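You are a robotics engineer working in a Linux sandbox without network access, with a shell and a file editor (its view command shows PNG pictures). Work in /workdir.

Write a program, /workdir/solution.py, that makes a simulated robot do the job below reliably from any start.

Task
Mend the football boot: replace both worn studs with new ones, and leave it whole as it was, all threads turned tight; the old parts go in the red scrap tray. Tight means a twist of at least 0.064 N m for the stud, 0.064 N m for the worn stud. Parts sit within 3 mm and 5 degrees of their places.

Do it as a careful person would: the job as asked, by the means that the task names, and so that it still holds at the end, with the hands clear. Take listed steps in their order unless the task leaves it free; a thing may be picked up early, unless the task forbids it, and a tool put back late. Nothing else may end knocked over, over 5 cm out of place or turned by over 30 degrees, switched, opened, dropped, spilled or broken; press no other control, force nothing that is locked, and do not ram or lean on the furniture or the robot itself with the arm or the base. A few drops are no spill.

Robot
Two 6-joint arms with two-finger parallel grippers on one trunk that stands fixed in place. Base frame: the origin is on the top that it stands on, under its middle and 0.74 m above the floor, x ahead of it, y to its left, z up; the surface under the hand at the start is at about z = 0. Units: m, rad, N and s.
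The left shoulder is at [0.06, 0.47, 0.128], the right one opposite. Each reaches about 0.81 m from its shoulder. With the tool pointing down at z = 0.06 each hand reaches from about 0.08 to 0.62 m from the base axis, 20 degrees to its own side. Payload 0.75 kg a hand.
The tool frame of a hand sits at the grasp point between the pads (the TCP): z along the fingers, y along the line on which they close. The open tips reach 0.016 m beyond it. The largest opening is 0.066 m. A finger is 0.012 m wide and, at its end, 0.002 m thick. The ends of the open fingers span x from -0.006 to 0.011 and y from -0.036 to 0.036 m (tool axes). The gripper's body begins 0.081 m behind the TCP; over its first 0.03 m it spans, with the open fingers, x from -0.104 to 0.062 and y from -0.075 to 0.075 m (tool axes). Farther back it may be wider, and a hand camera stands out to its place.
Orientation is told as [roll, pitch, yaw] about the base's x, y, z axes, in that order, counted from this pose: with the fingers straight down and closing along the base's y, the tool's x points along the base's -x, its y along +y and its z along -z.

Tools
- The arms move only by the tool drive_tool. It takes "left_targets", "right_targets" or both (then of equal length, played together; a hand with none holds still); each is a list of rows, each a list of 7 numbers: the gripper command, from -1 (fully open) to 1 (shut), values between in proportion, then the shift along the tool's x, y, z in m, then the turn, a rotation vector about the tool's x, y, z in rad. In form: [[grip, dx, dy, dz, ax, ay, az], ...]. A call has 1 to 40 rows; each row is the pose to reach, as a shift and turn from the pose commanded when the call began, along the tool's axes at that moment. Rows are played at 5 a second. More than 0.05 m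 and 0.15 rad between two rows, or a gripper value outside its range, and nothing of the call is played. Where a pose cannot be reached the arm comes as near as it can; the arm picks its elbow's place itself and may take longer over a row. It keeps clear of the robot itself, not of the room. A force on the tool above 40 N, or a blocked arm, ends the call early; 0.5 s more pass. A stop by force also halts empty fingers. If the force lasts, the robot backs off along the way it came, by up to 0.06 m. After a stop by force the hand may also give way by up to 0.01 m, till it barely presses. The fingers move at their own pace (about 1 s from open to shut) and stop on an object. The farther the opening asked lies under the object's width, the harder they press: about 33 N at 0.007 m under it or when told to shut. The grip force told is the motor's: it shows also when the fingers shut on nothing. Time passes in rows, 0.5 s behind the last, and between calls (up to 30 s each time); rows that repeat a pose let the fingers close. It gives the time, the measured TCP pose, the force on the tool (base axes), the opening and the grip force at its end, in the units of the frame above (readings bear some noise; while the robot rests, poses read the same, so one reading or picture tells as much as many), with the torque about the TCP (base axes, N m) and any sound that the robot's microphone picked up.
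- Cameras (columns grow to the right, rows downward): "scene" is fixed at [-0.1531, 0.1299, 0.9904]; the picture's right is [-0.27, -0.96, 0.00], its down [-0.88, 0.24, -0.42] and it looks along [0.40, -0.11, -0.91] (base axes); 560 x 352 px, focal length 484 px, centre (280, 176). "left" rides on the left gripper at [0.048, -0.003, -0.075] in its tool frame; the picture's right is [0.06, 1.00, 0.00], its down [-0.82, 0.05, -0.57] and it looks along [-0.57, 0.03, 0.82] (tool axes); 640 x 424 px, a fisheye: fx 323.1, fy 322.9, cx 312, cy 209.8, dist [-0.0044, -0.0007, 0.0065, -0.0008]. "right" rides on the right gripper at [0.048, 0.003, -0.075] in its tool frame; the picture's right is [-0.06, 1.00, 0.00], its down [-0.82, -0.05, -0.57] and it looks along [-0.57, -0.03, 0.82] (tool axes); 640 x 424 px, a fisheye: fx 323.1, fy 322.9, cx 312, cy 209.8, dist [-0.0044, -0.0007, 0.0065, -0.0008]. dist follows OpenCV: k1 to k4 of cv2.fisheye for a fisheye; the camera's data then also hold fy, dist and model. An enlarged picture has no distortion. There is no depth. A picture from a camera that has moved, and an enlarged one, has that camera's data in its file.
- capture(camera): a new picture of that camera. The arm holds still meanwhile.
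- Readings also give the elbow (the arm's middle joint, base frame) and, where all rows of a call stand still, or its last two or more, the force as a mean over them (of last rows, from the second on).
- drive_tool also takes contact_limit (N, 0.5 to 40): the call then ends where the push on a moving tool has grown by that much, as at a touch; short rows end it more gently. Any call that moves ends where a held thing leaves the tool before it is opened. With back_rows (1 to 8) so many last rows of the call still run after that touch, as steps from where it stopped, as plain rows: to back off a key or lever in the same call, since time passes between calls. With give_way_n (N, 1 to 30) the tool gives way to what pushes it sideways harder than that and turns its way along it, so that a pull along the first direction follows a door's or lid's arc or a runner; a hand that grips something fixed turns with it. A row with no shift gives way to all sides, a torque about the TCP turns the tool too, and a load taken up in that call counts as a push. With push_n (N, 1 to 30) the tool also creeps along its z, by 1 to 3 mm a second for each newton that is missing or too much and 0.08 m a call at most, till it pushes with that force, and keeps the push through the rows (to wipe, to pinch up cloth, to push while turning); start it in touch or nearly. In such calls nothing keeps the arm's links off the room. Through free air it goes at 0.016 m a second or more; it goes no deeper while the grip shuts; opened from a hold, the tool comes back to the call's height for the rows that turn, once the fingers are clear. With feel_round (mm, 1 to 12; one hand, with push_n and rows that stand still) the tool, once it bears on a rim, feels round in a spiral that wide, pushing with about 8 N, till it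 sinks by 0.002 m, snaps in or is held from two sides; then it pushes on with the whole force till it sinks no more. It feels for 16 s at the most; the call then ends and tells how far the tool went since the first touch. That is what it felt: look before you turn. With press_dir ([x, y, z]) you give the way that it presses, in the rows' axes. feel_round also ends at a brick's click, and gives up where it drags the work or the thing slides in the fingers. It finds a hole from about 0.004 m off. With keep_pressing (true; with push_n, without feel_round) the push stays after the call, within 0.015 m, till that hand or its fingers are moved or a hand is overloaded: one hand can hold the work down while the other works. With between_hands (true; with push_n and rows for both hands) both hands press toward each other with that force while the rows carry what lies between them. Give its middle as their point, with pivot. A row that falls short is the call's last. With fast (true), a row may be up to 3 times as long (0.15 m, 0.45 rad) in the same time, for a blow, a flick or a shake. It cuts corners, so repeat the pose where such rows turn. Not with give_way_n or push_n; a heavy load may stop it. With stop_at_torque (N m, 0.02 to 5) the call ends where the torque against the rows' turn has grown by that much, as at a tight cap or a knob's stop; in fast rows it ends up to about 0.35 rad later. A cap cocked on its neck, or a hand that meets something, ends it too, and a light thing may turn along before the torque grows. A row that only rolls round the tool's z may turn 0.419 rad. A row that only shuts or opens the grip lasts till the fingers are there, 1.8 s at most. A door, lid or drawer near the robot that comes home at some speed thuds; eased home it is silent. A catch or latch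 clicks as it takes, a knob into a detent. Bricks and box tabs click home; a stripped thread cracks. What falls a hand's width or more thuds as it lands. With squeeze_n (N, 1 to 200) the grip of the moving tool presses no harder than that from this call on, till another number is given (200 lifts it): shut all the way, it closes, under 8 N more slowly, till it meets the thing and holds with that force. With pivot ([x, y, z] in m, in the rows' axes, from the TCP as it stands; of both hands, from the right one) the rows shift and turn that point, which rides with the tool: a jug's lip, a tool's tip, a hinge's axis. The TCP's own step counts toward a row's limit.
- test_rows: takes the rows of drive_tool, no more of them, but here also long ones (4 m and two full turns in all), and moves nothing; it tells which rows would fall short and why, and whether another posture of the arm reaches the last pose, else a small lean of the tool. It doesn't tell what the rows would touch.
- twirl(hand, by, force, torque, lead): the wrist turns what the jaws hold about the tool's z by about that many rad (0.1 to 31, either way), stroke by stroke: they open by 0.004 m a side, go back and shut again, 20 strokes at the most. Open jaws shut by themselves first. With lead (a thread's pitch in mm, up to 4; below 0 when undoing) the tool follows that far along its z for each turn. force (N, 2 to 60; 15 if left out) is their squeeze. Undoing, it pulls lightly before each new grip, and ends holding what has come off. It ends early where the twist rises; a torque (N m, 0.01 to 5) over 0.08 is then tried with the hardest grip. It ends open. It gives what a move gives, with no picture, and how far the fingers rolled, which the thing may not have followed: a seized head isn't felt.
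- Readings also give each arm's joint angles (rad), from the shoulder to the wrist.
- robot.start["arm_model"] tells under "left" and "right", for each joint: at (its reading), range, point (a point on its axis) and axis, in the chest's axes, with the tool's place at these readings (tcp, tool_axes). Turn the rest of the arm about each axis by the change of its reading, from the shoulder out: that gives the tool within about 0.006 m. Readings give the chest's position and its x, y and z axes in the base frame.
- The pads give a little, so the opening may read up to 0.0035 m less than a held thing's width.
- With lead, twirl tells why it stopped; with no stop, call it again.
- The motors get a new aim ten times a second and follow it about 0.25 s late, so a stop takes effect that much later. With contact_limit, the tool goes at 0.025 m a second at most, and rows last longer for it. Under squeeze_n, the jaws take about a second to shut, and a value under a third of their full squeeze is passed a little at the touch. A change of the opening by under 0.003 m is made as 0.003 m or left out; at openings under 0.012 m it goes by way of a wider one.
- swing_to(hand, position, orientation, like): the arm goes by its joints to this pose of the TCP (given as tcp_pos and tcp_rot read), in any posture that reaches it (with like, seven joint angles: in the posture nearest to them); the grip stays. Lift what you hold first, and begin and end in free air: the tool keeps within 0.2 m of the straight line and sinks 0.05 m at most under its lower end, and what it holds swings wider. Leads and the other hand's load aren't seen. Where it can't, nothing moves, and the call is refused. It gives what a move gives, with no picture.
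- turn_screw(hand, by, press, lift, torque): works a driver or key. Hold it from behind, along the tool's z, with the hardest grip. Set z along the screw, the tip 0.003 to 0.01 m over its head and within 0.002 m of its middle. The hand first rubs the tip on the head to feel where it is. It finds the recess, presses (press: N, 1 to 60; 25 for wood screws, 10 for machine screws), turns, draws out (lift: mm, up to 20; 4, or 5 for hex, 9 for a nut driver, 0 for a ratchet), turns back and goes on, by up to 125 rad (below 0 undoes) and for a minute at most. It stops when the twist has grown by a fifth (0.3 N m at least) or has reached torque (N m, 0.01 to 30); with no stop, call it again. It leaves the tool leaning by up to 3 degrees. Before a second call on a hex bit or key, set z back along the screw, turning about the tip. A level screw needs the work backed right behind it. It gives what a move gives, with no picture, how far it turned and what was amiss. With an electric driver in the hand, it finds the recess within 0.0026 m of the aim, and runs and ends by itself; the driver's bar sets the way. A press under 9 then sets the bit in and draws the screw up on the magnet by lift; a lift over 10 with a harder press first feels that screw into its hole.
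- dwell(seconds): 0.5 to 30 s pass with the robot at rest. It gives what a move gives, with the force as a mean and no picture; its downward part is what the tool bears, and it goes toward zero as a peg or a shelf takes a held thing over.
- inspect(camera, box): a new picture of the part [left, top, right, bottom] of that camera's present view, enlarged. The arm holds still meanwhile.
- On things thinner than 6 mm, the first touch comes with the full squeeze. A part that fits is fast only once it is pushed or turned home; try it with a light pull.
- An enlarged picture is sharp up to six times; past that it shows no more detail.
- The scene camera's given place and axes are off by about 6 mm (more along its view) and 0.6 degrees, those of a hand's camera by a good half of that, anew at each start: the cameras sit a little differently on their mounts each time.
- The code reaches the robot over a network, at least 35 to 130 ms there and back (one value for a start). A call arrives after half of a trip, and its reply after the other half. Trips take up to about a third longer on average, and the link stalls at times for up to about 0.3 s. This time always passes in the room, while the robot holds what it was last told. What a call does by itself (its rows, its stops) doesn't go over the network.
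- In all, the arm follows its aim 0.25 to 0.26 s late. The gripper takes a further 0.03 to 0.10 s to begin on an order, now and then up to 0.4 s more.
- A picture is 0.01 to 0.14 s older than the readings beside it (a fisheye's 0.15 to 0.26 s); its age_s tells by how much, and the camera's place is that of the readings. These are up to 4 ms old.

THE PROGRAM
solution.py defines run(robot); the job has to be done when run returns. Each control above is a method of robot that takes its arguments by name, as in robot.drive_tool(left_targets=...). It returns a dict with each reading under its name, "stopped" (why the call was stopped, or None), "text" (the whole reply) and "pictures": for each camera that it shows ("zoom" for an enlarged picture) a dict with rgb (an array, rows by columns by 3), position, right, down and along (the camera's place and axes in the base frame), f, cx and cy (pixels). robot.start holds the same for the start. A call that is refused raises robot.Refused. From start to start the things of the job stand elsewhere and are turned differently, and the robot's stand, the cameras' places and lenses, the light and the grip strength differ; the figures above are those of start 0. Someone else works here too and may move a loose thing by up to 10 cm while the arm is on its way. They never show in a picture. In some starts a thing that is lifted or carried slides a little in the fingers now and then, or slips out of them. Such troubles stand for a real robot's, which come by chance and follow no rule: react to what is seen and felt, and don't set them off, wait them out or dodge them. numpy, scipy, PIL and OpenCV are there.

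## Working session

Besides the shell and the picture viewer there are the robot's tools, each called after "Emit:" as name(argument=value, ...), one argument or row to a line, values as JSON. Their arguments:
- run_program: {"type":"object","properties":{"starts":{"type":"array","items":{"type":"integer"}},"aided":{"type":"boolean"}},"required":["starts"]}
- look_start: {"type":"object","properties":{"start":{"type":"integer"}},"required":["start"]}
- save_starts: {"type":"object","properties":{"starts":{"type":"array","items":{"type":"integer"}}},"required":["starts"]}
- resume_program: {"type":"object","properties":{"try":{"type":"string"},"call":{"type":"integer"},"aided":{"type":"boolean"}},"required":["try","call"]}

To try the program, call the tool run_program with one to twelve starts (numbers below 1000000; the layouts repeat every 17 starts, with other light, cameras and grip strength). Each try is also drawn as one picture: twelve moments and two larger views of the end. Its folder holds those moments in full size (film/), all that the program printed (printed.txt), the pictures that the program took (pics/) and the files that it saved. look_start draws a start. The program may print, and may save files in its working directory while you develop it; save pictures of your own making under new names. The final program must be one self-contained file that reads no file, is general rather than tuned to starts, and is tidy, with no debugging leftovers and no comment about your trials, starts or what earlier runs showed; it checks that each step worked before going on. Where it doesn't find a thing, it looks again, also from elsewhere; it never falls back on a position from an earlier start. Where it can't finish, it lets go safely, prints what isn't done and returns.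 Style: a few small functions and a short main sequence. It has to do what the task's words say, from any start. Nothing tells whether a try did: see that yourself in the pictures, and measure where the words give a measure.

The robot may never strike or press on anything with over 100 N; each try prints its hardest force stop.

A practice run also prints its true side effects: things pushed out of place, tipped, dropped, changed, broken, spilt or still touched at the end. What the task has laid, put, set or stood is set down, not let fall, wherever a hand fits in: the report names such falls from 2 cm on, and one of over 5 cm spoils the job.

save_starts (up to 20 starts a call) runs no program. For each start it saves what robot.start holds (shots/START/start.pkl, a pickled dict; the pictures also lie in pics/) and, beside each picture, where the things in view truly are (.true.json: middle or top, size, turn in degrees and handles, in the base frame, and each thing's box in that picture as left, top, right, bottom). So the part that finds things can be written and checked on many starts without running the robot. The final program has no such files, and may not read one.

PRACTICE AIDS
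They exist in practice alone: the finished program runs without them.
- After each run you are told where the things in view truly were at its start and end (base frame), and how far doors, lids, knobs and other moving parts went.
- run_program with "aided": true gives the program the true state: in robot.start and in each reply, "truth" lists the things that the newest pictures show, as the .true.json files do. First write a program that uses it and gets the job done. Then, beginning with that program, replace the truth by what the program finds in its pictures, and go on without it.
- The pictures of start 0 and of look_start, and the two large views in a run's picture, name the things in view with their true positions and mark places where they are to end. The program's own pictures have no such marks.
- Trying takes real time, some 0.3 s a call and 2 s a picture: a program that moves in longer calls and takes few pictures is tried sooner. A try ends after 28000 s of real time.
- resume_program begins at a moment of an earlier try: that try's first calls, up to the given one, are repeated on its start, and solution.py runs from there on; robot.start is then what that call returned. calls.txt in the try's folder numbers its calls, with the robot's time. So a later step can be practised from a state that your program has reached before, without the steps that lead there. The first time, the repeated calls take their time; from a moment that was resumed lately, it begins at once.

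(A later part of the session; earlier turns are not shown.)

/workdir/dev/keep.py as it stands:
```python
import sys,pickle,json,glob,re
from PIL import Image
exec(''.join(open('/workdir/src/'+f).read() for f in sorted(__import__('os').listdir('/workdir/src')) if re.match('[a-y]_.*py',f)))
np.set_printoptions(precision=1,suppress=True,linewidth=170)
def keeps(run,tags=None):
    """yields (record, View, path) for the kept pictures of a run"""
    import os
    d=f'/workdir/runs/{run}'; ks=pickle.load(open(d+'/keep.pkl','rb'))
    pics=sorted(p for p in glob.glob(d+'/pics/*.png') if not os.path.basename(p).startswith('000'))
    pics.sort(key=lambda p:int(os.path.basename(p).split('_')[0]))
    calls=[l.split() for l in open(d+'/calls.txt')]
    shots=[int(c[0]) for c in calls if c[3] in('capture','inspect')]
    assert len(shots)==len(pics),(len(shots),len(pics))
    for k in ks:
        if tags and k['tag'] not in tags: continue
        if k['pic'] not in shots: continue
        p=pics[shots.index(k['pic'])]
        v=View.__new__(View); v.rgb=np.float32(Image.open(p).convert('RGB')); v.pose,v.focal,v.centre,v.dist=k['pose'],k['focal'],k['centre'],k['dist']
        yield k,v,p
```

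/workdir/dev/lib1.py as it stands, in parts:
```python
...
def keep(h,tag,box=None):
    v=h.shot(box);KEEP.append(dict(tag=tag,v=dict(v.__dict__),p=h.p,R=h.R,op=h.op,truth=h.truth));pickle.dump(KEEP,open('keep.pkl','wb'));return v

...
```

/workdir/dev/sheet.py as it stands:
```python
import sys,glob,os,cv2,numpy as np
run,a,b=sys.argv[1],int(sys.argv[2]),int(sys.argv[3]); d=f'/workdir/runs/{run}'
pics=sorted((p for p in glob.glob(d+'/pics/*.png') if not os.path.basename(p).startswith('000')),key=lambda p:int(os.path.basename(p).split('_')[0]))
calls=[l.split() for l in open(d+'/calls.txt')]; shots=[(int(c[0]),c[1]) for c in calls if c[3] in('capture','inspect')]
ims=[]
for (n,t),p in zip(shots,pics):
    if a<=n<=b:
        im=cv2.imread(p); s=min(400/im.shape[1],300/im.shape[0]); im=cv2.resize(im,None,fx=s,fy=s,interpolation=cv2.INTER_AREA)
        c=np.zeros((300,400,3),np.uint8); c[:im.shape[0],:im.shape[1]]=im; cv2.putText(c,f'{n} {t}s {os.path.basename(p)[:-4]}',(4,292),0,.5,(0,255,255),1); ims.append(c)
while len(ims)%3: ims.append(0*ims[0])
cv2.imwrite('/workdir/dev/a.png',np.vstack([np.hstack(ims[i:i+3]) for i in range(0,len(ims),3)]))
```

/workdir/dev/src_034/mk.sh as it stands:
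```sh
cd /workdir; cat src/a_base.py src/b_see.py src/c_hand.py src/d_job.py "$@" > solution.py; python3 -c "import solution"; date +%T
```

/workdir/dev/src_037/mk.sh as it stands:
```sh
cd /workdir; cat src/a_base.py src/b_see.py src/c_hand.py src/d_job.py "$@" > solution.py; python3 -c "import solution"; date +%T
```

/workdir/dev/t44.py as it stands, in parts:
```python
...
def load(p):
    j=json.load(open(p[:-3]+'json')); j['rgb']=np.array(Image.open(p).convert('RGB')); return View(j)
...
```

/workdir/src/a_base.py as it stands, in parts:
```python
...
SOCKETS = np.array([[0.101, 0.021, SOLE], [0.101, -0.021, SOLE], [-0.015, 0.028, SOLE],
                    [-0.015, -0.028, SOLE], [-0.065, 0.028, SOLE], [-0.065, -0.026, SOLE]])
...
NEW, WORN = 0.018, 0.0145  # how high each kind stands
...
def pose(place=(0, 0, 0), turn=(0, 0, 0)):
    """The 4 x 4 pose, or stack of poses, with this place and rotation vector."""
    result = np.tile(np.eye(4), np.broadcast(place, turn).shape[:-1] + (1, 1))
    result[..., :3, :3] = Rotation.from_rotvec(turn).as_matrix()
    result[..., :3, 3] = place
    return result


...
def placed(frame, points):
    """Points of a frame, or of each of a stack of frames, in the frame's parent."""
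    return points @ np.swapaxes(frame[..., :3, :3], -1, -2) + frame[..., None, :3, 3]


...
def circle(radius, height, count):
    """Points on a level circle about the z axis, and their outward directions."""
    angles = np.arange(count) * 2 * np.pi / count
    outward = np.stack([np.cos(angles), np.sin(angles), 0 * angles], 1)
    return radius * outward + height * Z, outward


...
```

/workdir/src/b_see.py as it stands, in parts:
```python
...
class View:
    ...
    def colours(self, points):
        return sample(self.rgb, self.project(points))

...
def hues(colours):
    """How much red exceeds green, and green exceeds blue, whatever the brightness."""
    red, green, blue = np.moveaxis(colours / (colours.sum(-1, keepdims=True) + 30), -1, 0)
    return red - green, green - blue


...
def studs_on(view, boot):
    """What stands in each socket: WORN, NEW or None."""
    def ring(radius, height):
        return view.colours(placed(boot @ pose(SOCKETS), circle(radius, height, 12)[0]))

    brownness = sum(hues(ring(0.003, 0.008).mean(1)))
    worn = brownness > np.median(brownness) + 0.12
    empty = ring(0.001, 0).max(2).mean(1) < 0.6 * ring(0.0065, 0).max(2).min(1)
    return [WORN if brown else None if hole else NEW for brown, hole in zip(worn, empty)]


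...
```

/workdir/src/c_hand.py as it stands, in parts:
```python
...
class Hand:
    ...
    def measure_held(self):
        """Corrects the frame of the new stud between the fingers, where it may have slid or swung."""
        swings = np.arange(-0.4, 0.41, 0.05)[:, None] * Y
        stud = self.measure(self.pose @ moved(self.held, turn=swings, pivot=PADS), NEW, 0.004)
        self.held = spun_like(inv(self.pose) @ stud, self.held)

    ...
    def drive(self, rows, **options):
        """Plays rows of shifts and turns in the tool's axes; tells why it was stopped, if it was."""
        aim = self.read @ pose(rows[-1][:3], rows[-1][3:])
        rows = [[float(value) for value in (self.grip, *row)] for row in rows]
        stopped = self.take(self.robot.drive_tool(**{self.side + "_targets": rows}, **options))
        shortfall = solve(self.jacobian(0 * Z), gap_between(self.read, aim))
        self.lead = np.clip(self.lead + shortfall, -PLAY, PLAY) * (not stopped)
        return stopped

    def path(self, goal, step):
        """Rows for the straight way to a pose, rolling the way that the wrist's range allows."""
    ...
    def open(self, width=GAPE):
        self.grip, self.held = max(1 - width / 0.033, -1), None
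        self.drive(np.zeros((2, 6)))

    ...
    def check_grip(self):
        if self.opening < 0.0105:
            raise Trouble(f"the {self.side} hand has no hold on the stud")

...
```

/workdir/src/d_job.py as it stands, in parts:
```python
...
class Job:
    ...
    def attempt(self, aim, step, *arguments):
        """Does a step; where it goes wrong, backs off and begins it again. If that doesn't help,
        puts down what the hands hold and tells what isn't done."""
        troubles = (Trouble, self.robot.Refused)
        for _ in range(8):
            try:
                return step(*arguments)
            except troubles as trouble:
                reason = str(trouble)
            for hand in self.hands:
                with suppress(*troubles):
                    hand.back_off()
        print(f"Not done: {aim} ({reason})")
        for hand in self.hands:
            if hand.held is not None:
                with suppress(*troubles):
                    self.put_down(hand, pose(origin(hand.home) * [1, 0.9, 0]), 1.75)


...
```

```bash
cd /workdir; cat > dev/t47.py <<'E'
exec(open('dev/keep.py').read())
import os,collections
S=collections.defaultdict(list)
for d in sorted(glob.glob('runs/0[23][3469]_start*')):
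    if not os.path.exists(d+'/keep.pkl') or d[5:8] in ('024','026'): continue
    try: it=list(keeps(d[5:],['sockets']))
    except AssertionError: continue
    for k,v,p in it:
        b=k['boot']; ring=lambda r,h: v.colours(placed(b@pose(SOCKETS),circle(r,h,12)[0]))
        br=sum(hues(ring(0.008,0.0)))           # 6 x 12
        base=np.median(br)
        share=(br>base+0.12).mean(1)
        for i,(o,s) in enumerate(zip(k['out'],share)): S[o].append((s,d[5:],k['pic'],i))
for o,n in ((WORN,'worn'),(NEW,'new'),(None,'empty')):
    print(n,sorted(collections.Counter(round(x[0]*12) for x in S[o]).items()))
print([x for x in S[NEW]+S[None] if x[0]>0.1][:40])
E
python3 dev/t47.py
```

```text
worn [(4, 5), (5, 16), (6, 62), (7, 116), (8, 37), (9, 37), (10, 49), (11, 80), (12, 437)]
new [(0, 4252), (4, 30), (5, 5), (6, 5), (7, 1), (9, 1)]
empty [(0, 381)]
[(np.float64(0.5), '023_start9', 235, 2), (np.float64(0.5833333333333334), '033_start13', 249, 2), (np.float64(0.3333333333333333), '033_start14', 251, 1), (np.float64(0.3333333333333333), '033_start14', 258, 1), (np.float64(0.3333333333333333), '033_start14', 266, 1), (np.float64(0.3333333333333333), '033_start14', 312, 1), (np.float64(0.3333333333333333), '033_start14', 320, 1), (np.float64(0.3333333333333333), '033_start14', 366, 1), (np.float64(0.3333333333333333), '033_start14', 374, 1), (np.float64(0.3333333333333333), '033_start14', 420, 1), (np.float64(0.3333333333333333), '033_start14', 428, 1), (np.float64(0.3333333333333333), '033_start14', 474, 1), (np.float64(0.3333333333333333), '033_start14', 477, 1), (np.float64(0.3333333333333333), '033_start14', 499, 1), (np.float64(0.3333333333333333), '033_start14', 502, 1), (np.float64(0.3333333333333333), '033_start14', 524, 1), (np.float64(0.3333333333333333), '033_start14',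 527, 1), (np.float64(0.3333333333333333), '033_start14', 549, 1), (np.float64(0.3333333333333333), '033_start14', 552, 1), (np.float64(0.3333333333333333), '033_start14', 574, 1), (np.float64(0.3333333333333333), '033_start14', 577, 1), (np.float64(0.3333333333333333), '033_start14', 607, 1), (np.float64(0.5), '033_start33', 450, 1), (np.float64(0.4166666666666667), '033_start33', 458, 1), (np.float64(0.4166666666666667), '033_start33', 461, 1), (np.float64(0.4166666666666667), '033_start33', 493, 1), (np.float64(0.75), '033_start50', 434, 2), (np.float64(0.3333333333333333), '033_start8', 270, 1), (np.float64(0.3333333333333333), '033_start8', 277, 1), (np.float64(0.3333333333333333), '033_start8', 285, 1), (np.float64(0.3333333333333333), '033_start8', 331, 1), (np.float64(0.3333333333333333), '033_start8', 339, 1), (np.float64(0.3333333333333333), '033_start8', 385, 1), (np.float64(0.3333333333333333), '033_start8', 393, 1), (np.float64(0.3333333333333333), '033_start8', 439, 1), (np.float64(0.3333333333333333), '033_start8', 447, 1), (np.float64(0.4166666666666667), '033_start8', 493, 1), (np.float64(0.5), '033_start8', 493, 2), (np.float64(0.3333333333333333), '033_start8', 497, 1), (np.float64(0.4166666666666667), '033_start8', 534, 1)]
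```

```bash
cd /workdir; python3 - <<'E'
s=open('src/b_see.py').read()
old="""    brownness = sum(hues(ring(0.003, 0.008).mean(1)))
    worn = brownness > np.median(brownness) + 0.12
"""
new="""    brownness = sum(hues(np.hstack([ring(0.003, 0.008), ring(0.008, 0)])))
    worn = (brownness > np.median(brownness) + 0.12).sum(1) > 2
"""
assert old in s; open('src/b_see.py','w').write(s.replace(old,new))
s=open('src/c_hand.py').read()
old='''may have slid or swung."""
'''
new='''may have slid or swung."""
        self.check_grip()
'''
assert old in s; open('src/c_hand.py','w').write(s.replace(old,new))
E
cat > dev/t48.py <<'E'
exec(open('dev/keep.py').read())
import os,collections
S=collections.defaultdict(collections.Counter); diff=collections.Counter()
for d in sorted(glob.glob('runs/0[23][3469]_start*')):
    if not os.path.exists(d+'/keep.pkl') or d[5:8] in ('024','026'): continue
    for k,v,p in keeps(d[5:],['sockets']):
        b=k['boot']; ring=lambda r,h: v.colours(placed(b@pose(SOCKETS),circle(r,h,12)[0]))
        br=sum(hues(np.hstack([ring(0.003, 0.008), ring(0.008, 0)]))); n=(br>np.median(br)+0.12).sum(1)
        for i,(o,c,w) in enumerate(zip(k['out'],n,studs_on(v,b))):
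            S[o][c]+=1
            if o!=w: diff[d[5:],i,o,w]+=1
for o in S: print(o,sorted((int(a),b) for a,b in S[o].items()))
print(diff)
E
python3 dev/t48.py; grep -n "#235\]\|#23[0-9]\] .*sockets\|#24[0-9]\] .*sockets" runs/023_start9/log.txt | cut -c1-200; python3 dev/sheet.py 023_start9 235 235
```

```text
79:[330 #235]    level l n318 b6 slant[1.1 1.1] rise-1.1 -> [254.2 -21.3] -89.6 | tool in it [  1.2 -14.4 276.4] ax[10.3  2.9] yaw90.2
80:[330 #235]    sockets nwnnnn
81:[330 #235] == begin loosen
83:[339 #239]    sockets nwwnnnTraceback (most recent call last):
  File "/workdir/dev/t48.py", line 6, in <module>
    for k,v,p in keeps(d[5:],['sockets']):
                 ~~~~~^^^^^^^^^^^^^^^^^^^
  File "<string>", line 13, in keeps
AssertionError: (241, 63)
```

```bash
cd /workdir; sed -i "s/('024','026')/('024','026','036')/" dev/t48.py; python3 dev/t48.py
```

```text
0.018 [(0, 4252), (8, 4), (9, 7), (10, 6), (11, 13), (12, 8), (13, 3), (15, 1)]
0.0145 [(11, 1), (15, 2), (16, 4), (17, 16), (18, 62), (19, 119), (20, 41), (21, 34), (22, 47), (23, 75), (24, 438)]
None [(0, 372), (1, 9)]
Counter({('033_start14', 1, 0.018, 0.0145): 20, ('033_start8', 1, 0.018, 0.0145): 12, ('033_start33', 1, 0.018, 0.0145): 4, ('033_start8', 2, 0.018, 0.0145): 3, ('023_start9', 2, 0.018, 0.0145): 1, ('033_start13', 2, 0.018, 0.0145): 1, ('033_start50', 2, 0.018, 0.0145): 1})
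```

```bash
cd /workdir; sed -i 's/+ 0.12).sum(1) > 2/+ 0.12).sum(1) > 4/' src/b_see.py; cat > solution.py <<'E'
def run(robot):
    print(robot.start["text"][:1200])
    for k in range(6):
        r = robot.capture(camera="scene")
        print(r.get("t"), [(t["centre"], t["tilt"]) for t in r["truth"] if t["name"] == "worn stud"])
        robot.dwell(seconds=0.5 * (1 + k))
E
```

```text
(no output)
```

Emit:
resume_program(
  try="037_start121",
  call=239,
  aided=true,
)

```text
start 121: the program ran to its end; ended at 340 s after 12 calls; force stops 0; side effects: fb worn0 was dropped, not set down; picture: runs/038_start121/film.png
truly, at the start (base frame, m): football boot middle [0.206, -0.001, 0.074], turned -61.0 degrees; stud middle [0.244, -0.238, 0.037], turned -91.0 degrees; stud middle [0.273, -0.079, 0.154], turned -61.0 degrees; stud middle [0.174, -0.002, 0.154], turned -61.0 degrees; stud middle [0.244, -0.288, 0.037], turned -91.0 degrees; stud middle [0.151, 0.043, 0.154], turned -61.0 degrees; stud middle [0.198, 0.069, 0.154], turned -61.0 degrees; worn stud middle [0.237, -0.1, 0.152], turned -61.0 degrees; worn stud middle [0.223, 0.026, 0.152], turned -61.0 degrees; red scrap tray top [0.253, 0.235, 0.004], turned -100.0 degrees; stud block middle [0.244, -0.263, 0.015], turned -91.0 degrees; red scrap tray middle [0.253, 0.235, 0.013], turned -100.0 degrees
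truly, at the end (base frame, m): football boot middle [0.206, -0.002, 0.074], turned -61.0 degrees; stud middle [0.244, -0.238, 0.037], turned -91.0 degrees; stud middle [0.273, -0.08, 0.154], turned -61.0 degrees; stud middle [0.174, -0.002, 0.154], turned -61.0 degrees; stud middle [0.244, -0.288, 0.037], turned -91.0 degrees; stud middle [0.151, 0.043, 0.154], turned -61.0 degrees; stud middle [0.198, 0.069, 0.154], turned -61.0 degrees; worn stud middle [0.655, 0.359, 0.008], turned -108.0 degrees; worn stud middle [0.223, 0.025, 0.152], turned -61.0 degrees; red scrap tray top [0.253, 0.235, 0.004], turned -100.0 degrees; red scrap tray middle [0.253, 0.235, 0.013], turned -100.0 degrees; stud block middle [0.244, -0.263, 0.015], turned -91.0 degrees
t: 325.7
left_tcp_pos: [0.2575, 0.2285, 0.2267]
left_tcp_rot: [0.019, -0.064, -0.175]
left_force: [1.0, -2.5, 1.2]
left_ft_torque: [-0.05, -0.01, -0.01]
left_opening: 0.0
left_finger_force: 2.2
left_joint angles: [0.923, -0.18, 0.0, 1.777, -0.058, 1.511, 0.75]
left_elbow: [0.063, 0.466, 0.4342]
right_tcp_pos: [0.2989, -0.4724, 0.2889]
right_tcp_rot: [0.032, -0.035, -0.006]
right_force: [-0.4, -0.1, -0.3]
right_ft_torque: [-0.01, -0.04, 0.0]
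right_opening: 0.0285
right_finger_force: 0.1
right_joint angles: [-0.037, -0.398, 0.0, 1.765, 0.033, 1.742, -0.028]
right_elbow: [-0.0012, -0.4679, 0.428]
left joints allow a turn about the tool's z of: [3.665, -2.269]
chest position: [-0.0, -0.0001, 0.1279]
chest axes: [[1.0, 0.0, 0.0], [0.0, 1.0, 0.0], [0.0, 0.0, 1.0]]
heard: thud
stopped in row 11 (left hand): the held thing left the tool; the commanded pose is now the measured one
None [([0.444, 0.24, 0.019], 44), ([0.223, 0.025, 0.152], 0)]
None [([0.655, 0.359, 0.008], 106), ([0.223, 0.025, 0.152], 0)]
None [([0.655, 0.359, 0.008], 106), ([0.223, 0.025, 0.152], 0)]
None [([0.655, 0.359, 0.008], 106), ([0.223, 0.025, 0.152], 0)]
None [([0.655, 0.359, 0.008], 106), ([0.223, 0.025, 0.152], 0)]
None [([0.655, 0.359, 0.008], 106), ([0.223, 0.025, 0.152], 0)]
```

```bash
cd /workdir; python3 - <<'E'
s=open('src/d_job.py').read()
old="        troubles = (Trouble, self.robot.Refused)\n"
new="        troubles = (Trouble, self.robot.Refused, ValueError)  # the last from a picture that fits nothing\n"
assert old in s; open('src/d_job.py','w').write(s.replace(old,new))
E
sh src/mk.sh; rm -rf dev/src_039; cp -r src dev/src_039; cp solution.py dev/solution_039.py; diff dev/solution_037.py solution.py; awk 'length>112' solution.py; python3 -m pyflakes solution.py 2>&1 | head
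```

```text
01:00:43
75a76,80
> def spun_like(frame, other):
>     """The frame, spun about its own z till it faces the way that another does."""
>     return frame @ pose(turn=heading(inv(frame) @ other) * Z)
> 
> 
247,248c252,253
<     brownness = sum(hues(ring(0.003, 0.008).mean(1)))
<     worn = brownness > np.median(brownness) + 0.12
---
>     brownness = sum(hues(np.hstack([ring(0.003, 0.008), ring(0.008, 0)])))
>     worn = (brownness > np.median(brownness) + 0.12).sum(1) > 4
441c446
<     best, found = 0.55, None
---
>     best, found = 0, None
450,453c455,459
<     if hand is not None and found is not None and best < 0.75:  # too little shows to tell its distance
<         sight = unit(origin(found) - origin(view.pose))
<         return moved(found, sight * (sight @ origin(guesses.mean(0) - found)))
<     return found
---
>     if hand is not None and 0.42 < best < 0.72:  # over a white boss the flange fades: go by the stud's top
>         before, now = (origin(frame @ pose(top * Z)) for frame in (hand.pose @ hand.held, found))
>         sight = unit(now - origin(view.pose))
>         return moved(hand.pose @ hand.held, now - before - sight * (sight @ (now - before)))
>     return found if best > 0.55 else None
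564a571
>         self.check_grip()
567c574
<         self.held = inv(self.pose) @ stud
---
>         self.held = spun_like(inv(self.pose) @ stud, self.held)
1005c1012
<             stud = seen if upright else seen @ pose(turn=heading(inv(seen) @ stud) * Z)
---
>             stud = seen if upright else spun_like(seen, stud)
1115c1122
<         troubles = (Trouble, self.robot.Refused)
---
>         troubles = (Trouble, self.robot.Refused, ValueError)  # the last from a picture that fits nothing
python3.13: No module named pyflakes
```

Emit:
run_program(
  starts=[124,125,126,127,128,129,130,131,132,133,134,135],
)

```text
start 124: the program ran to its end; ended at 1392 s after 1013 calls; force stops 0; side effects: none; picture: runs/039_start124/film.png
truly, at the start (base frame, m): football boot middle [0.216, -0.001, 0.074], turned -116.0 degrees; stud middle [0.333, -0.236, 0.037], turned -84.0 degrees; stud middle [0.191, -0.101, 0.154], turned -116.0 degrees; stud middle [0.197, 0.024, 0.154], turned -116.0 degrees; stud middle [0.338, -0.285, 0.037], turned -84.0 degrees; stud middle [0.221, 0.068, 0.154], turned -116.0 degrees; stud middle [0.269, 0.045, 0.154], turned -116.0 degrees; worn stud middle [0.153, -0.083, 0.152], turned -116.0 degrees; worn stud middle [0.247, 0.0, 0.152], turned -116.0 degrees; red scrap tray top [0.298, 0.235, 0.004], turned -62.0 degrees; stud block middle [0.336, -0.26, 0.015], turned -84.0 degrees; red scrap tray middle [0.298, 0.235, 0.013], turned -62.0 degrees
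truly, at the end (base frame, m): football boot middle [0.214, -0.005, 0.074], turned -115.0 degrees; stud middle [0.152, -0.088, 0.154], turned 3.0 degrees; stud middle [0.19, -0.106, 0.154], turned -115.0 degrees; stud middle [0.194, 0.02, 0.154], turned -115.0 degrees; stud middle [0.245, -0.003, 0.154], turned -80.0 degrees; stud middle [0.217, 0.065, 0.154], turned -115.0 degrees; stud middle [0.266, 0.042, 0.154], turned -115.0 degrees; worn stud middle [0.304, 0.216, 0.013], turned -127.0 degrees; worn stud middle [0.285, 0.25, 0.014], turned 146.0 degrees; red scrap tray top [0.298, 0.235, 0.004], turned -62.0 degrees; stud block middle [0.333, -0.261, 0.015], turned -84.0 degrees; red scrap tray middle [0.298, 0.235, 0.013], turned -62.0 degrees

start 125: the program ran to its end; ended at 1433 s after 991 calls; force stops 0; side effects: none; picture: runs/039_start125/film.png
truly, at the start (base frame, m): football boot middle [0.194, -0.007, 0.074], turned -91.0 degrees; stud middle [0.298, -0.228, 0.037], turned -65.0 degrees; stud middle [0.213, -0.109, 0.154], turned -91.0 degrees; stud middle [0.167, 0.008, 0.154], turned -91.0 degrees; stud middle [0.319, -0.273, 0.037], turned -65.0 degrees; stud middle [0.17, 0.058, 0.154], turned -91.0 degrees; stud middle [0.224, 0.057, 0.154], turned -91.0 degrees; worn stud middle [0.171, -0.108, 0.152], turned -91.0 degrees; worn stud middle [0.223, 0.007, 0.152], turned -91.0 degrees; red scrap tray top [0.302, 0.232, 0.004], turned -71.0 degrees; stud block middle [0.308, -0.25, 0.015], turned -65.0 degrees; red scrap tray middle [0.302, 0.232, 0.013], turned -71.0 degrees
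truly, at the end (base frame, m): football boot middle [0.194, -0.007, 0.074], turned -91.0 degrees; stud middle [0.171, -0.107, 0.154], turned 12.0 degrees; stud middle [0.213, -0.108, 0.154], turned -91.0 degrees; stud middle [0.166, 0.009, 0.154], turned -91.0 degrees; stud middle [0.222, 0.008, 0.154], turned -18.0 degrees; stud middle [0.169, 0.059, 0.154], turned -91.0 degrees; stud middle [0.223, 0.058, 0.154], turned -91.0 degrees; worn stud middle [0.308, 0.213, 0.013], turned 75.0 degrees; worn stud middle [0.295, 0.241, 0.013], turned 77.0 degrees; red scrap tray top [0.302, 0.232, 0.004], turned -71.0 degrees; stud block middle [0.306, -0.252, 0.015], turned -65.0 degrees; red scrap tray middle [0.302, 0.232, 0.013], turned -71.0 degrees

start 126: the program ran to its end; ended at 1435 s after 1053 calls; force stops 0; side effects: none; picture: runs/039_start126/film.png
truly, at the start (base frame, m): football boot middle [0.198, 0.079, 0.074], turned -48.0 degrees; stud middle [0.296, -0.151, 0.037], turned -79.0 degrees; stud middle [0.281, 0.018, 0.154], turned -48.0 degrees; stud middle [0.167, 0.071, 0.154], turned -48.0 degrees; stud middle [0.306, -0.2, 0.037], turned -79.0 degrees; stud middle [0.136, 0.11, 0.154], turned -48.0 degrees; stud middle [0.176, 0.146, 0.154], turned -48.0 degrees; worn stud middle [0.25, -0.01, 0.152], turned -48.0 degrees; worn stud middle [0.209, 0.109, 0.152], turned -48.0 degrees; red scrap tray top [0.334, 0.328, 0.004], turned -81.0 degrees; red scrap tray middle [0.334, 0.328, 0.013], turned -81.0 degrees; stud block middle [0.301, -0.175, 0.015], turned -79.0 degrees
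truly, at the end (base frame, m): football boot middle [0.2, 0.08, 0.074], turned -47.0 degrees; stud middle [0.253, -0.008, 0.154], turned -22.0 degrees; stud middle [0.284, 0.02, 0.154], turned -47.0 degrees; stud middle [0.169, 0.072, 0.154], turned -47.0 degrees; stud middle [0.211, 0.11, 0.154], turned -92.0 degrees; stud middle [0.137, 0.11, 0.154], turned -47.0 degrees; stud middle [0.177, 0.147, 0.154], turned -47.0 degrees; worn stud middle [0.343, 0.314, 0.014], turned 99.0 degrees; worn stud middle [0.333, 0.346, 0.013], turned -138.0 degrees; red scrap tray top [0.334, 0.328, 0.004], turned -81.0 degrees; red scrap tray middle [0.334, 0.328, 0.013], turned -81.0 degrees; stud block middle [0.299, -0.176, 0.015], turned -78.0 degrees

start 127: the program ran to its end; ended at 1397 s after 993 calls; force stops 0; side effects: none; picture: runs/039_start127/film.png
truly, at the start (base frame, m): football boot middle [0.24, 0.055, 0.074], turned -136.0 degrees; stud middle [0.313, -0.195, 0.037], turned -75.0 degrees; stud middle [0.181, -0.03, 0.154], turned -136.0 degrees; stud middle [0.231, 0.085, 0.154], turned -136.0 degrees; stud middle [0.326, -0.244, 0.037], turned -75.0 degrees; stud middle [0.269, 0.118, 0.154], turned -136.0 degrees; stud middle [0.306, 0.079, 0.154], turned -136.0 degrees; worn stud middle [0.152, 0.0, 0.152], turned -136.0 degrees; worn stud middle [0.27, 0.045, 0.152], turned -136.0 degrees; red scrap tray top [0.318, 0.338, 0.004], turned -102.0 degrees; stud block middle [0.319, -0.22, 0.015], turned -75.0 degrees; red scrap tray middle [0.318, 0.338, 0.013], turned -102.0 degrees
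truly, at the end (base frame, m): football boot middle [0.24, 0.054, 0.074], turned -137.0 degrees; stud middle [0.152, 0.0, 0.154], turned -41.0 degrees; stud middle [0.181, -0.031, 0.154], turned -137.0 degrees; stud middle [0.232, 0.085, 0.154], turned -137.0 degrees; stud middle [0.27, 0.044, 0.154], turned -3.0 degrees; stud middle [0.269, 0.118, 0.154], turned -137.0 degrees; stud middle [0.306, 0.079, 0.154], turned -137.0 degrees; worn stud middle [0.313, 0.323, 0.013], turned 132.0 degrees; worn stud middle [0.319, 0.357, 0.013], turned 52.0 degrees; red scrap tray top [0.318, 0.338, 0.004], turned -102.0 degrees; red scrap tray middle [0.318, 0.338, 0.013], turned -102.0 degrees; stud block middle [0.319, -0.219, 0.015], turned -75.0 degrees

start 128: the program ran to its end; ended at 1407 s after 1049 calls; force stops 0; side effects: none; picture: runs/039_start128/film.png
truly, at the start (base frame, m): football boot middle [0.258, -0.016, 0.074], turned -90.0 degrees; stud middle [0.207, -0.206, 0.037], turned -88.0 degrees; stud middle [0.279, -0.117, 0.154], turned -90.0 degrees; stud middle [0.23, -0.001, 0.154], turned -90.0 degrees; stud middle [0.208, -0.256, 0.037], turned -88.0 degrees; stud middle [0.233, 0.049, 0.154], turned -90.0 degrees; stud middle [0.287, 0.049, 0.154], turned -90.0 degrees; worn stud middle [0.237, -0.117, 0.152], turned -90.0 degrees; worn stud middle [0.286, -0.001, 0.152], turned -90.0 degrees; red scrap tray top [0.189, 0.221, 0.004], turned -104.0 degrees; stud block middle [0.207, -0.231, 0.015], turned -88.0 degrees; red scrap tray middle [0.189, 0.221, 0.013], turned -104.0 degrees
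truly, at the end (base frame, m): football boot middle [0.258, -0.017, 0.074], turned -90.0 degrees; stud middle [0.286, -0.002, 0.154], turned -106.0 degrees; stud middle [0.278, -0.118, 0.154], turned -90.0 degrees; stud middle [0.23, -0.002, 0.154], turned -90.0 degrees; stud middle [0.236, -0.118, 0.154], turned -17.0 degrees; stud middle [0.233, 0.048, 0.154], turned -90.0 degrees; stud middle [0.287, 0.048, 0.154], turned -90.0 degrees; worn stud middle [0.182, 0.203, 0.013], turned -100.0 degrees; worn stud middle [0.194, 0.241, 0.013], turned -39.0 degrees; red scrap tray top [0.189, 0.221, 0.004], turned -104.0 degrees; stud block middle [0.206, -0.234, 0.015], turned -88.0 degrees; red scrap tray middle [0.189, 0.221, 0.013], turned -104.0 degrees

start 129: the program ran to its end; ended at 1341 s after 963 calls; force stops 0; side effects: none; picture: runs/039_start129/film.png
truly, at the start (base frame, m): football boot middle [0.202, 0.068, 0.074], turned -69.0 degrees; stud middle [0.261, -0.181, 0.037], turned -105.0 degrees; stud middle [0.257, -0.019, 0.154], turned -69.0 degrees; stud middle [0.171, 0.073, 0.154], turned -69.0 degrees; stud middle [0.248, -0.23, 0.037], turned -105.0 degrees; stud middle [0.155, 0.12, 0.154], turned -69.0 degrees; stud middle [0.205, 0.139, 0.154], turned -69.0 degrees; worn stud middle [0.218, -0.034, 0.152], turned -69.0 degrees; worn stud middle [0.223, 0.092, 0.152], turned -69.0 degrees; red scrap tray top [0.291, 0.315, 0.004], turned -83.0 degrees; stud block middle [0.254, -0.205, 0.015], turned -105.0 degrees; red scrap tray middle [0.291, 0.315, 0.013], turned -83.0 degrees
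truly, at the end (base frame, m): football boot middle [0.202, 0.067, 0.074], turned -70.0 degrees; stud middle [0.223, 0.091, 0.154], turned -56.0 degrees; stud middle [0.257, -0.021, 0.154], turned -70.0 degrees; stud middle [0.171, 0.071, 0.154], turned -70.0 degrees; stud middle [0.217, -0.035, 0.154], turned -56.0 degrees; stud middle [0.155, 0.119, 0.154], turned -70.0 degrees; stud middle [0.206, 0.138, 0.154], turned -70.0 degrees; worn stud middle [0.298, 0.296, 0.014], turned -25.0 degrees; worn stud middle [0.293, 0.331, 0.013], turned -142.0 degrees; red scrap tray top [0.291, 0.315, 0.004], turned -83.0 degrees; red scrap tray middle [0.291, 0.315, 0.013], turned -83.0 degrees; stud block middle [0.253, -0.207, 0.015], turned -105.0 degrees

start 130: the program ran to its end; ended at 1617 s after 1159 calls; force stops 0; side effects: none; picture: runs/039_start130/film.png
truly, at the start (base frame, m): football boot middle [0.236, -0.015, 0.074], turned -90.0 degrees; stud middle [0.104, -0.156, 0.037], turned -86.0 degrees; stud middle [0.258, -0.116, 0.154], turned -90.0 degrees; stud middle [0.208, 0.0, 0.154], turned -90.0 degrees; stud middle [0.107, -0.206, 0.037], turned -86.0 degrees; stud middle [0.209, 0.05, 0.154], turned -90.0 degrees; stud middle [0.263, 0.05, 0.154], turned -90.0 degrees; worn stud middle [0.216, -0.116, 0.152], turned -90.0 degrees; worn stud middle [0.264, 0.0, 0.152], turned -90.0 degrees; red scrap tray top [0.1, 0.224, 0.004], turned -92.0 degrees; stud block middle [0.106, -0.181, 0.015], turned -86.0 degrees; red scrap tray middle [0.1, 0.224, 0.013], turned -92.0 degrees
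truly, at the end (base frame, m): football boot middle [0.235, -0.016, 0.074], turned -90.0 degrees; stud middle [0.215, -0.117, 0.154], turned -77.0 degrees; stud middle [0.257, -0.116, 0.154], turned -90.0 degrees; stud middle [0.207, -0.001, 0.154], turned -90.0 degrees; stud middle [0.263, 0.0, 0.154], turned -77.0 degrees; stud middle [0.209, 0.049, 0.154], turned -90.0 degrees; stud middle [0.263, 0.05, 0.154], turned -90.0 degrees; worn stud middle [0.106, 0.205, 0.013], turned 152.0 degrees; worn stud middle [0.102, 0.238, 0.013], turned -25.0 degrees; red scrap tray top [0.1, 0.224, 0.004], turned -92.0 degrees; red scrap tray middle [0.1, 0.224, 0.013], turned -92.0 degrees; stud block middle [0.105, -0.183, 0.015], turned -86.0 degrees

start 131: the program ran to its end; ended at 1542 s after 1093 calls; force stops 0; side effects: none; picture: runs/039_start131/film.png
truly, at the start (base frame, m): football boot middle [0.148, 0.069, 0.074], turned -96.0 degrees; stud middle [0.235, -0.184, 0.037], turned -94.0 degrees; stud middle [0.159, -0.033, 0.154], turned -96.0 degrees; stud middle [0.122, 0.087, 0.154], turned -96.0 degrees; stud middle [0.232, -0.234, 0.037], turned -94.0 degrees; stud middle [0.129, 0.137, 0.154], turned -96.0 degrees; stud middle [0.183, 0.131, 0.154], turned -96.0 degrees; worn stud middle [0.117, -0.029, 0.152], turned -96.0 degrees; worn stud middle [0.178, 0.081, 0.152], turned -96.0 degrees; red scrap tray top [0.19, 0.335, 0.004], turned -111.0 degrees; stud block middle [0.234, -0.209, 0.015], turned -94.0 degrees; red scrap tray middle [0.19, 0.335, 0.013], turned -111.0 degrees
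truly, at the end (base frame, m): football boot middle [0.148, 0.071, 0.074], turned -96.0 degrees; stud middle [0.117, -0.028, 0.154], turned -53.0 degrees; stud middle [0.159, -0.032, 0.154], turned -95.0 degrees; stud middle [0.122, 0.088, 0.154], turned -95.0 degrees; stud middle [0.177, 0.083, 0.154], turned 7.0 degrees; stud middle [0.128, 0.138, 0.154], turned -95.0 degrees; stud middle [0.182, 0.133, 0.154], turned -95.0 degrees; worn stud middle [0.179, 0.32, 0.013], turned -167.0 degrees; worn stud middle [0.198, 0.352, 0.013], turned -138.0 degrees; red scrap tray top [0.19, 0.335, 0.004], turned -111.0 degrees; red scrap tray middle [0.19, 0.335, 0.013], turned -111.0 degrees; stud block middle [0.233, -0.211, 0.015], turned -94.0 degrees

start 132: the program ran to its end; ended at 1415 s after 994 calls; force stops 0; side effects: none; picture: runs/039_start132/film.png
truly, at the start (base frame, m): football boot middle [0.242, 0.011, 0.074], turned -107.0 degrees; stud middle [0.125, -0.214, 0.037], turned -76.0 degrees; stud middle [0.232, -0.092, 0.154], turned -107.0 degrees; stud middle [0.219, 0.034, 0.154], turned -107.0 degrees; stud middle [0.137, -0.263, 0.037], turned -76.0 degrees; stud middle [0.236, 0.081, 0.154], turned -107.0 degrees; stud middle [0.288, 0.065, 0.154], turned -107.0 degrees; worn stud middle [0.192, -0.079, 0.152], turned -107.0 degrees; worn stud middle [0.273, 0.017, 0.152], turned -107.0 degrees; red scrap tray top [0.109, 0.282, 0.004], turned -108.0 degrees; stud block middle [0.131, -0.239, 0.015], turned -76.0 degrees; red scrap tray middle [0.109, 0.282, 0.013], turned -108.0 degrees
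truly, at the end (base frame, m): football boot middle [0.242, 0.011, 0.074], turned -107.0 degrees; stud middle [0.273, 0.017, 0.154], turned -87.0 degrees; stud middle [0.232, -0.092, 0.154], turned -107.0 degrees; stud middle [0.219, 0.033, 0.154], turned -107.0 degrees; stud middle [0.192, -0.08, 0.154], turned -4.0 degrees; stud middle [0.236, 0.08, 0.154], turned -107.0 degrees; stud middle [0.288, 0.064, 0.154], turned -107.0 degrees; worn stud middle [0.106, 0.27, 0.013], turned -142.0 degrees; worn stud middle [0.114, 0.297, 0.013], turned 129.0 degrees; red scrap tray top [0.109, 0.282, 0.004], turned -108.0 degrees; red scrap tray middle [0.109, 0.282, 0.013], turned -108.0 degrees; stud block middle [0.13, -0.242, 0.015], turned -77.0 degrees

start 133: the program ran to its end; ended at 1385 s after 1038 calls; force stops 0; side effects: none; picture: runs/039_start133/film.png
truly, at the start (base frame, m): football boot middle [0.263, 0.032, 0.074], turned -141.0 degrees; stud middle [0.19, -0.166, 0.037], turned -106.0 degrees; stud middle [0.198, -0.048, 0.154], turned -141.0 degrees; stud middle [0.256, 0.063, 0.154], turned -141.0 degrees; stud middle [0.176, -0.214, 0.037], turned -106.0 degrees; stud middle [0.296, 0.094, 0.154], turned -141.0 degrees; stud middle [0.331, 0.052, 0.154], turned -141.0 degrees; worn stud middle [0.171, -0.016, 0.152], turned -141.0 degrees; worn stud middle [0.292, 0.02, 0.152], turned -141.0 degrees; red scrap tray top [0.153, 0.25, 0.004], turned -106.0 degrees; stud block middle [0.183, -0.19, 0.015], turned -106.0 degrees; red scrap tray middle [0.153, 0.25, 0.013], turned -106.0 degrees
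truly, at the end (base frame, m): football boot middle [0.262, 0.032, 0.074], turned -140.0 degrees; stud middle [0.291, 0.02, 0.154], turned -60.0 degrees; stud middle [0.198, -0.049, 0.154], turned -140.0 degrees; stud middle [0.255, 0.063, 0.154], turned -140.0 degrees; stud middle [0.171, -0.016, 0.154], turned -67.0 degrees; stud middle [0.295, 0.094, 0.154], turned -140.0 degrees; stud middle [0.33, 0.052, 0.154], turned -140.0 degrees; worn stud middle [0.152, 0.231, 0.013], turned -10.0 degrees; worn stud middle [0.16, 0.266, 0.013], turned 99.0 degrees; red scrap tray top [0.153, 0.25, 0.004], turned -106.0 degrees; red scrap tray middle [0.153, 0.25, 0.013], turned -106.0 degrees; stud block middle [0.182, -0.192, 0.015], turned -107.0 degrees

start 134: the program ran to its end; ended at 1417 s after 1012 calls; force stops 0; side effects: none; picture: runs/039_start134/film.png
truly, at the start (base frame, m): football boot middle [0.211, 0.016, 0.074], turned -99.0 degrees; stud middle [0.108, -0.195, 0.037], turned -115.0 degrees; stud middle [0.216, -0.087, 0.154], turned -99.0 degrees; stud middle [0.186, 0.036, 0.154], turned -99.0 degrees; stud middle [0.086, -0.24, 0.037], turned -115.0 degrees; stud middle [0.195, 0.085, 0.154], turned -99.0 degrees; stud middle [0.249, 0.076, 0.154], turned -99.0 degrees; worn stud middle [0.174, -0.08, 0.152], turned -99.0 degrees; worn stud middle [0.241, 0.027, 0.152], turned -99.0 degrees; red scrap tray top [0.09, 0.275, 0.004], turned -107.0 degrees; stud block middle [0.097, -0.218, 0.015], turned -115.0 degrees; red scrap tray middle [0.09, 0.275, 0.013], turned -107.0 degrees
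truly, at the end (base frame, m): football boot middle [0.211, 0.016, 0.074], turned -99.0 degrees; stud middle [0.241, 0.026, 0.154], turned -55.0 degrees; stud middle [0.216, -0.087, 0.154], turned -99.0 degrees; stud middle [0.186, 0.035, 0.154], turned -99.0 degrees; stud middle [0.174, -0.081, 0.154], turned -56.0 degrees; stud middle [0.195, 0.084, 0.154], turned -99.0 degrees; stud middle [0.249, 0.075, 0.154], turned -99.0 degrees; worn stud middle [0.086, 0.258, 0.013], turned 111.0 degrees; worn stud middle [0.098, 0.287, 0.013], turned -140.0 degrees; red scrap tray top [0.09, 0.275, 0.004], turned -107.0 degrees; red scrap tray middle [0.09, 0.275, 0.013], turned -107.0 degrees; stud block middle [0.096, -0.219, 0.015], turned -115.0 degrees

start 135: the program ran to its end; ended at 1404 s after 1062 calls; force stops 0; side effects: none; picture: runs/039_start135/film.png
truly, at the start (base frame, m): football boot middle [0.371, 0.052, 0.074], turned -65.0 degrees; stud middle [0.288, -0.186, 0.037], turned -76.0 degrees; stud middle [0.432, -0.031, 0.154], turned -65.0 degrees; stud middle [0.339, 0.054, 0.154], turned -65.0 degrees; stud middle [0.3, -0.235, 0.037], turned -76.0 degrees; stud middle [0.32, 0.1, 0.154], turned -65.0 degrees; stud middle [0.369, 0.123, 0.154], turned -65.0 degrees; worn stud middle [0.394, -0.048, 0.152], turned -65.0 degrees; worn stud middle [0.39, 0.078, 0.152], turned -65.0 degrees; red scrap tray top [0.315, 0.336, 0.004], turned -110.0 degrees; stud block middle [0.294, -0.21, 0.015], turned -76.0 degrees; red scrap tray middle [0.315, 0.336, 0.013], turned -110.0 degrees
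truly, at the end (base frame, m): football boot middle [0.37, 0.053, 0.074], turned -65.0 degrees; stud middle [0.389, 0.078, 0.154], turned -81.0 degrees; stud middle [0.432, -0.03, 0.154], turned -65.0 degrees; stud middle [0.338, 0.054, 0.154], turned -65.0 degrees; stud middle [0.394, -0.048, 0.154], turned -22.0 degrees; stud middle [0.319, 0.1, 0.154], turned -65.0 degrees; stud middle [0.368, 0.123, 0.154], turned -65.0 degrees; worn stud middle [0.304, 0.328, 0.013], turned -133.0 degrees; worn stud middle [0.322, 0.357, 0.013], turned -135.0 degrees; red scrap tray top [0.315, 0.336, 0.004], turned -110.0 degrees; red scrap tray middle [0.315, 0.336, 0.013], turned -110.0 degrees; stud block middle [0.293, -0.211, 0.015], turned -77.0 degrees
```

```bash
cd /workdir; cat runs/039_start*/printed.txt | wc -c; cat > dev/t49.py <<'E'
import glob,os,json,re,cv2,numpy as np
for d in sorted(glob.glob('runs/039_start*')):
    pics=sorted((p for p in glob.glob(d+'/pics/*.png') if not os.path.basename(p).startswith('000')),key=lambda p:int(os.path.basename(p).split('_')[0]))
    calls=[l.split() for l in open(d+'/calls.txt')]; shots=[int(c[0]) for c in calls if c[3] in('capture','inspect')]
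    out=[]
    for n,p in zip(shots,pics):
        k=os.path.basename(p).split('_')[1][0]
        if k=='s': out.append('S'); continue
        if k=='z': out.append('z'); continue
        z=json.load(open(p[:-3]+'json'))['position'][2]
        out.append(f" {n}{k.upper()} " if z>0.335 else k)
    s=''.join(out); print(d[-3:],'surveys',len(re.findall('[RL]',s)),'scene',s.count('S'), s if d[-3:] in('130','131','129') else '')
ims=[]
for d in sorted(glob.glob('runs/039_start*')):
    p=sorted(glob.glob(d+'/pics/*right.png'),key=lambda p:int(os.path.basename(p).split('_')[0]))[-1]
    im=cv2.imread(p)[:200,120:520].copy(); cv2.putText(im,d[-3:],(4,192),0,.6,(0,255,255),1); ims.append(im)
cv2.imwrite('dev/a.png',np.vstack([np.hstack(ims[i:i+3]) for i in range(0,12,3)]))
E
python3 dev/t49.py
```

```text
0
124 surveys 14 scene 5 
125 surveys 14 scene 5 
126 surveys 14 scene 5 
127 surveys 14 scene 5 
128 surveys 14 scene 5 
129 surveys 14 scene 5 zzzzS 18L  21L  25R rzrzrrrrrzrrrzrrrzrrrzrzrzrzrzrzrzS 192L lzlzllllll 241R Srzzzzz 270R rzrrzrz 297R rzrzrrrrrzrrrzrrrzrrrzrrrzrrrzrz 474L  477L lzlzlllllzlllzlllzlllzlzlzlzlzlzlzlzlzS 671L lzlzllllll 717R Srzzzzz 749R rzrrzrz 778L lzlzlllllzlllzlllzlllzlllzlllzlz 962R 
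130 surveys 19 scene 6 zzzzS 18L  21L  25R rzrzrrrrrzrrrzrrrzrrrzrzrzrzrzrzrzrzrzS 203L lzl 222L  226R rzrzrrrzrzrzrzrzrzS 316L lzlzllllll 370R Srzzzzz 403R rzrrzrz 433R rzrzrrrrrzrrrzrrrzrrrzrrrzrrrzrz 613L  617R rzrzrrrrrzrrrzrrrzrrrzrzrzrzrzrzrzrzS 815L lzlzllllll 865R Srzzzzz 897R rzrrzrz 927R rzrzrrrrrzrrrzrrrzrrrzrrrzrrrz 1111R  1114R rzrzrrrzrz 1158R 
131 surveys 16 scene 5 zzzzS 18L  21L  28R rzrzrrrrrzrrrzrrrzrrrzrzrz 175L  181R rzrzrrrzrzrzrzrzrzS 273L lzlzllllll 328R Srzzzzz 363R rzrrzrz 393L lzlzlllllzlllzlllzlllzlllzlllzlzlzlz 597L  600L lzlzlllllzlllzlllzlllzlzlzlzlzlzlzlzlzS 796L lzlzllllll 850R Srzzzzz 888R rzrrzrz 916L lzlzlllllzlllzlllzlllzlllzlllzlz 1092R 
132 surveys 14 scene 5 
133 surveys 14 scene 5 
134 surveys 14 scene 5 
135 surveys 14 scene 5 
```

View /workdir/dev/a.png

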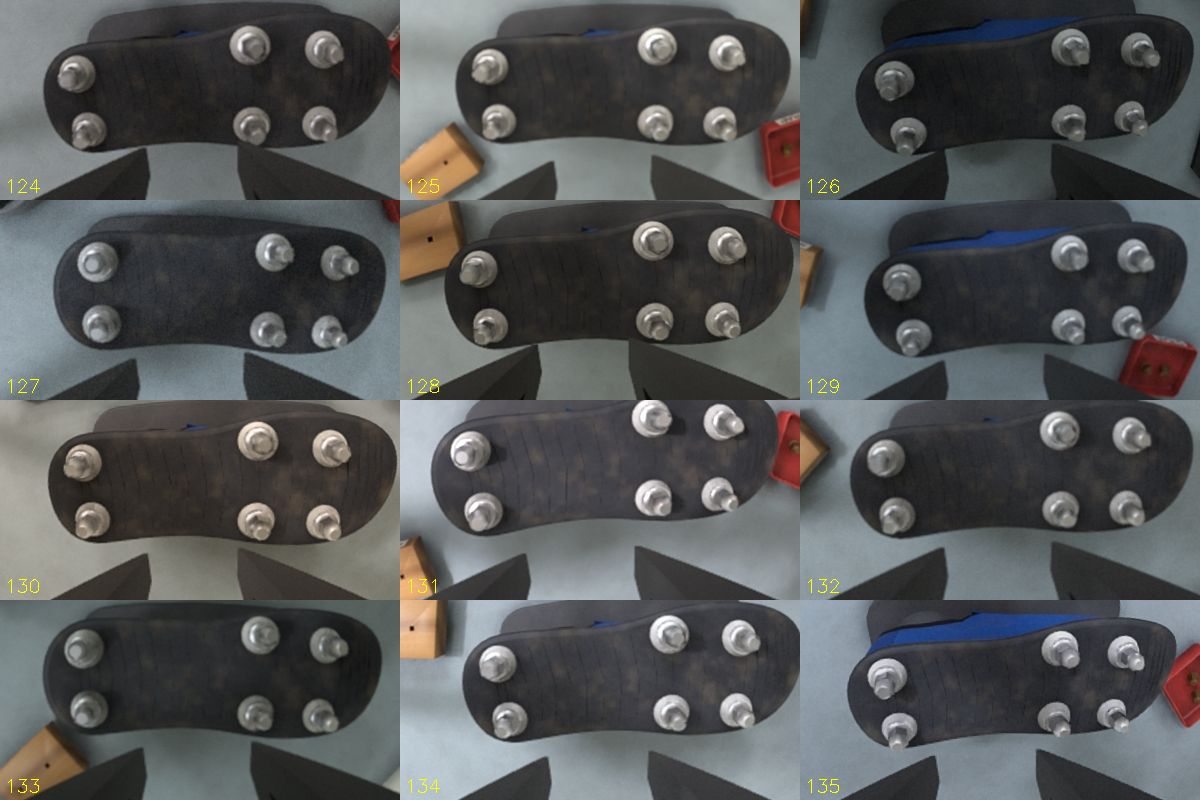

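```bash
cd /workdir; f(){ awk -v a=$2 -v b=$3 '$1>=a && $1<=b' runs/$1/calls.txt | tr '\n' ';' | sed 's/drive_tool/D/g; s/ s / /g; s/dwell/w/g; s/capture/C/g; s/inspect/Z/g'; echo; }; f 039_start130 203 222; f 039_start130 1085 1111; f 039_start131 148 175; python3 dev/sheet.py 039_start130 204 221; cp dev/a.png dev/a1.png; python3 dev/sheet.py 039_start130 1090 1110; cp dev/a.png dev/a2.png; python3 dev/sheet.py 039_start131 152 174; python3 -c "
import cv2,numpy as np
cv2.imwrite('dev/a.png',np.vstack([cv2.imread(f'dev/{n}.png') for n in ('a1','a2','a')]))"
```

```text
203 286.6 C;204 288.8 D;205 292.1 D;206 293.1 D;207 294.2 w;208 294.3 C;209 295.8 w;210 295.9 Z;211 298.9 D;212 299.9 w;213 300.0 C;214 301.9 w;215 302.9 D;216 304.1 D;217 305.6 D;218 306.7 w;219 307.6 D;220 311.2 D;221 312.3 w;222 312.4 C;
1085 1514.1 C;1086 1515.2 D;1087 1516.2 D;1088 1517.2 D;1089 1519.3 D;1090 1521.0 D;1091 1522.4 D;1092 1524.0 D;1093 1525.1 w;1094 1525.1 C;1095 1526.3 w;1096 1526.3 Z;1097 1530.6 D;1098 1531.6 D;1099 1532.6 D;1100 1534.1 D;1101 1543.1 D;1102 1544.1 w;1103 1545.1 D;1104 1546.2 w;1105 1547.4 D;1106 1548.7 D;1107 1550.1 D;1108 1551.1 D;1109 1552.5 D;1110 1553.5 w;1111 1553.6 C;
148 201.4 D;149 202.5 w;150 202.6 C;151 203.8 w;152 203.9 Z;153 207.6 D;154 209.6 D;155 211.6 D;156 212.8 D;157 214.8 D;158 216.0 w;159 216.1 C;160 217.3 w;161 217.4 Z;162 220.9 D;163 221.9 D;164 224.2 D;165 225.3 w;166 225.8 D;167 226.9 w;168 228.1 D;169 229.5 D;170 231.0 D;171 232.0 D;172 235.7 D;173 239.2 D;174 240.3 w;175 240.4 C;
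```

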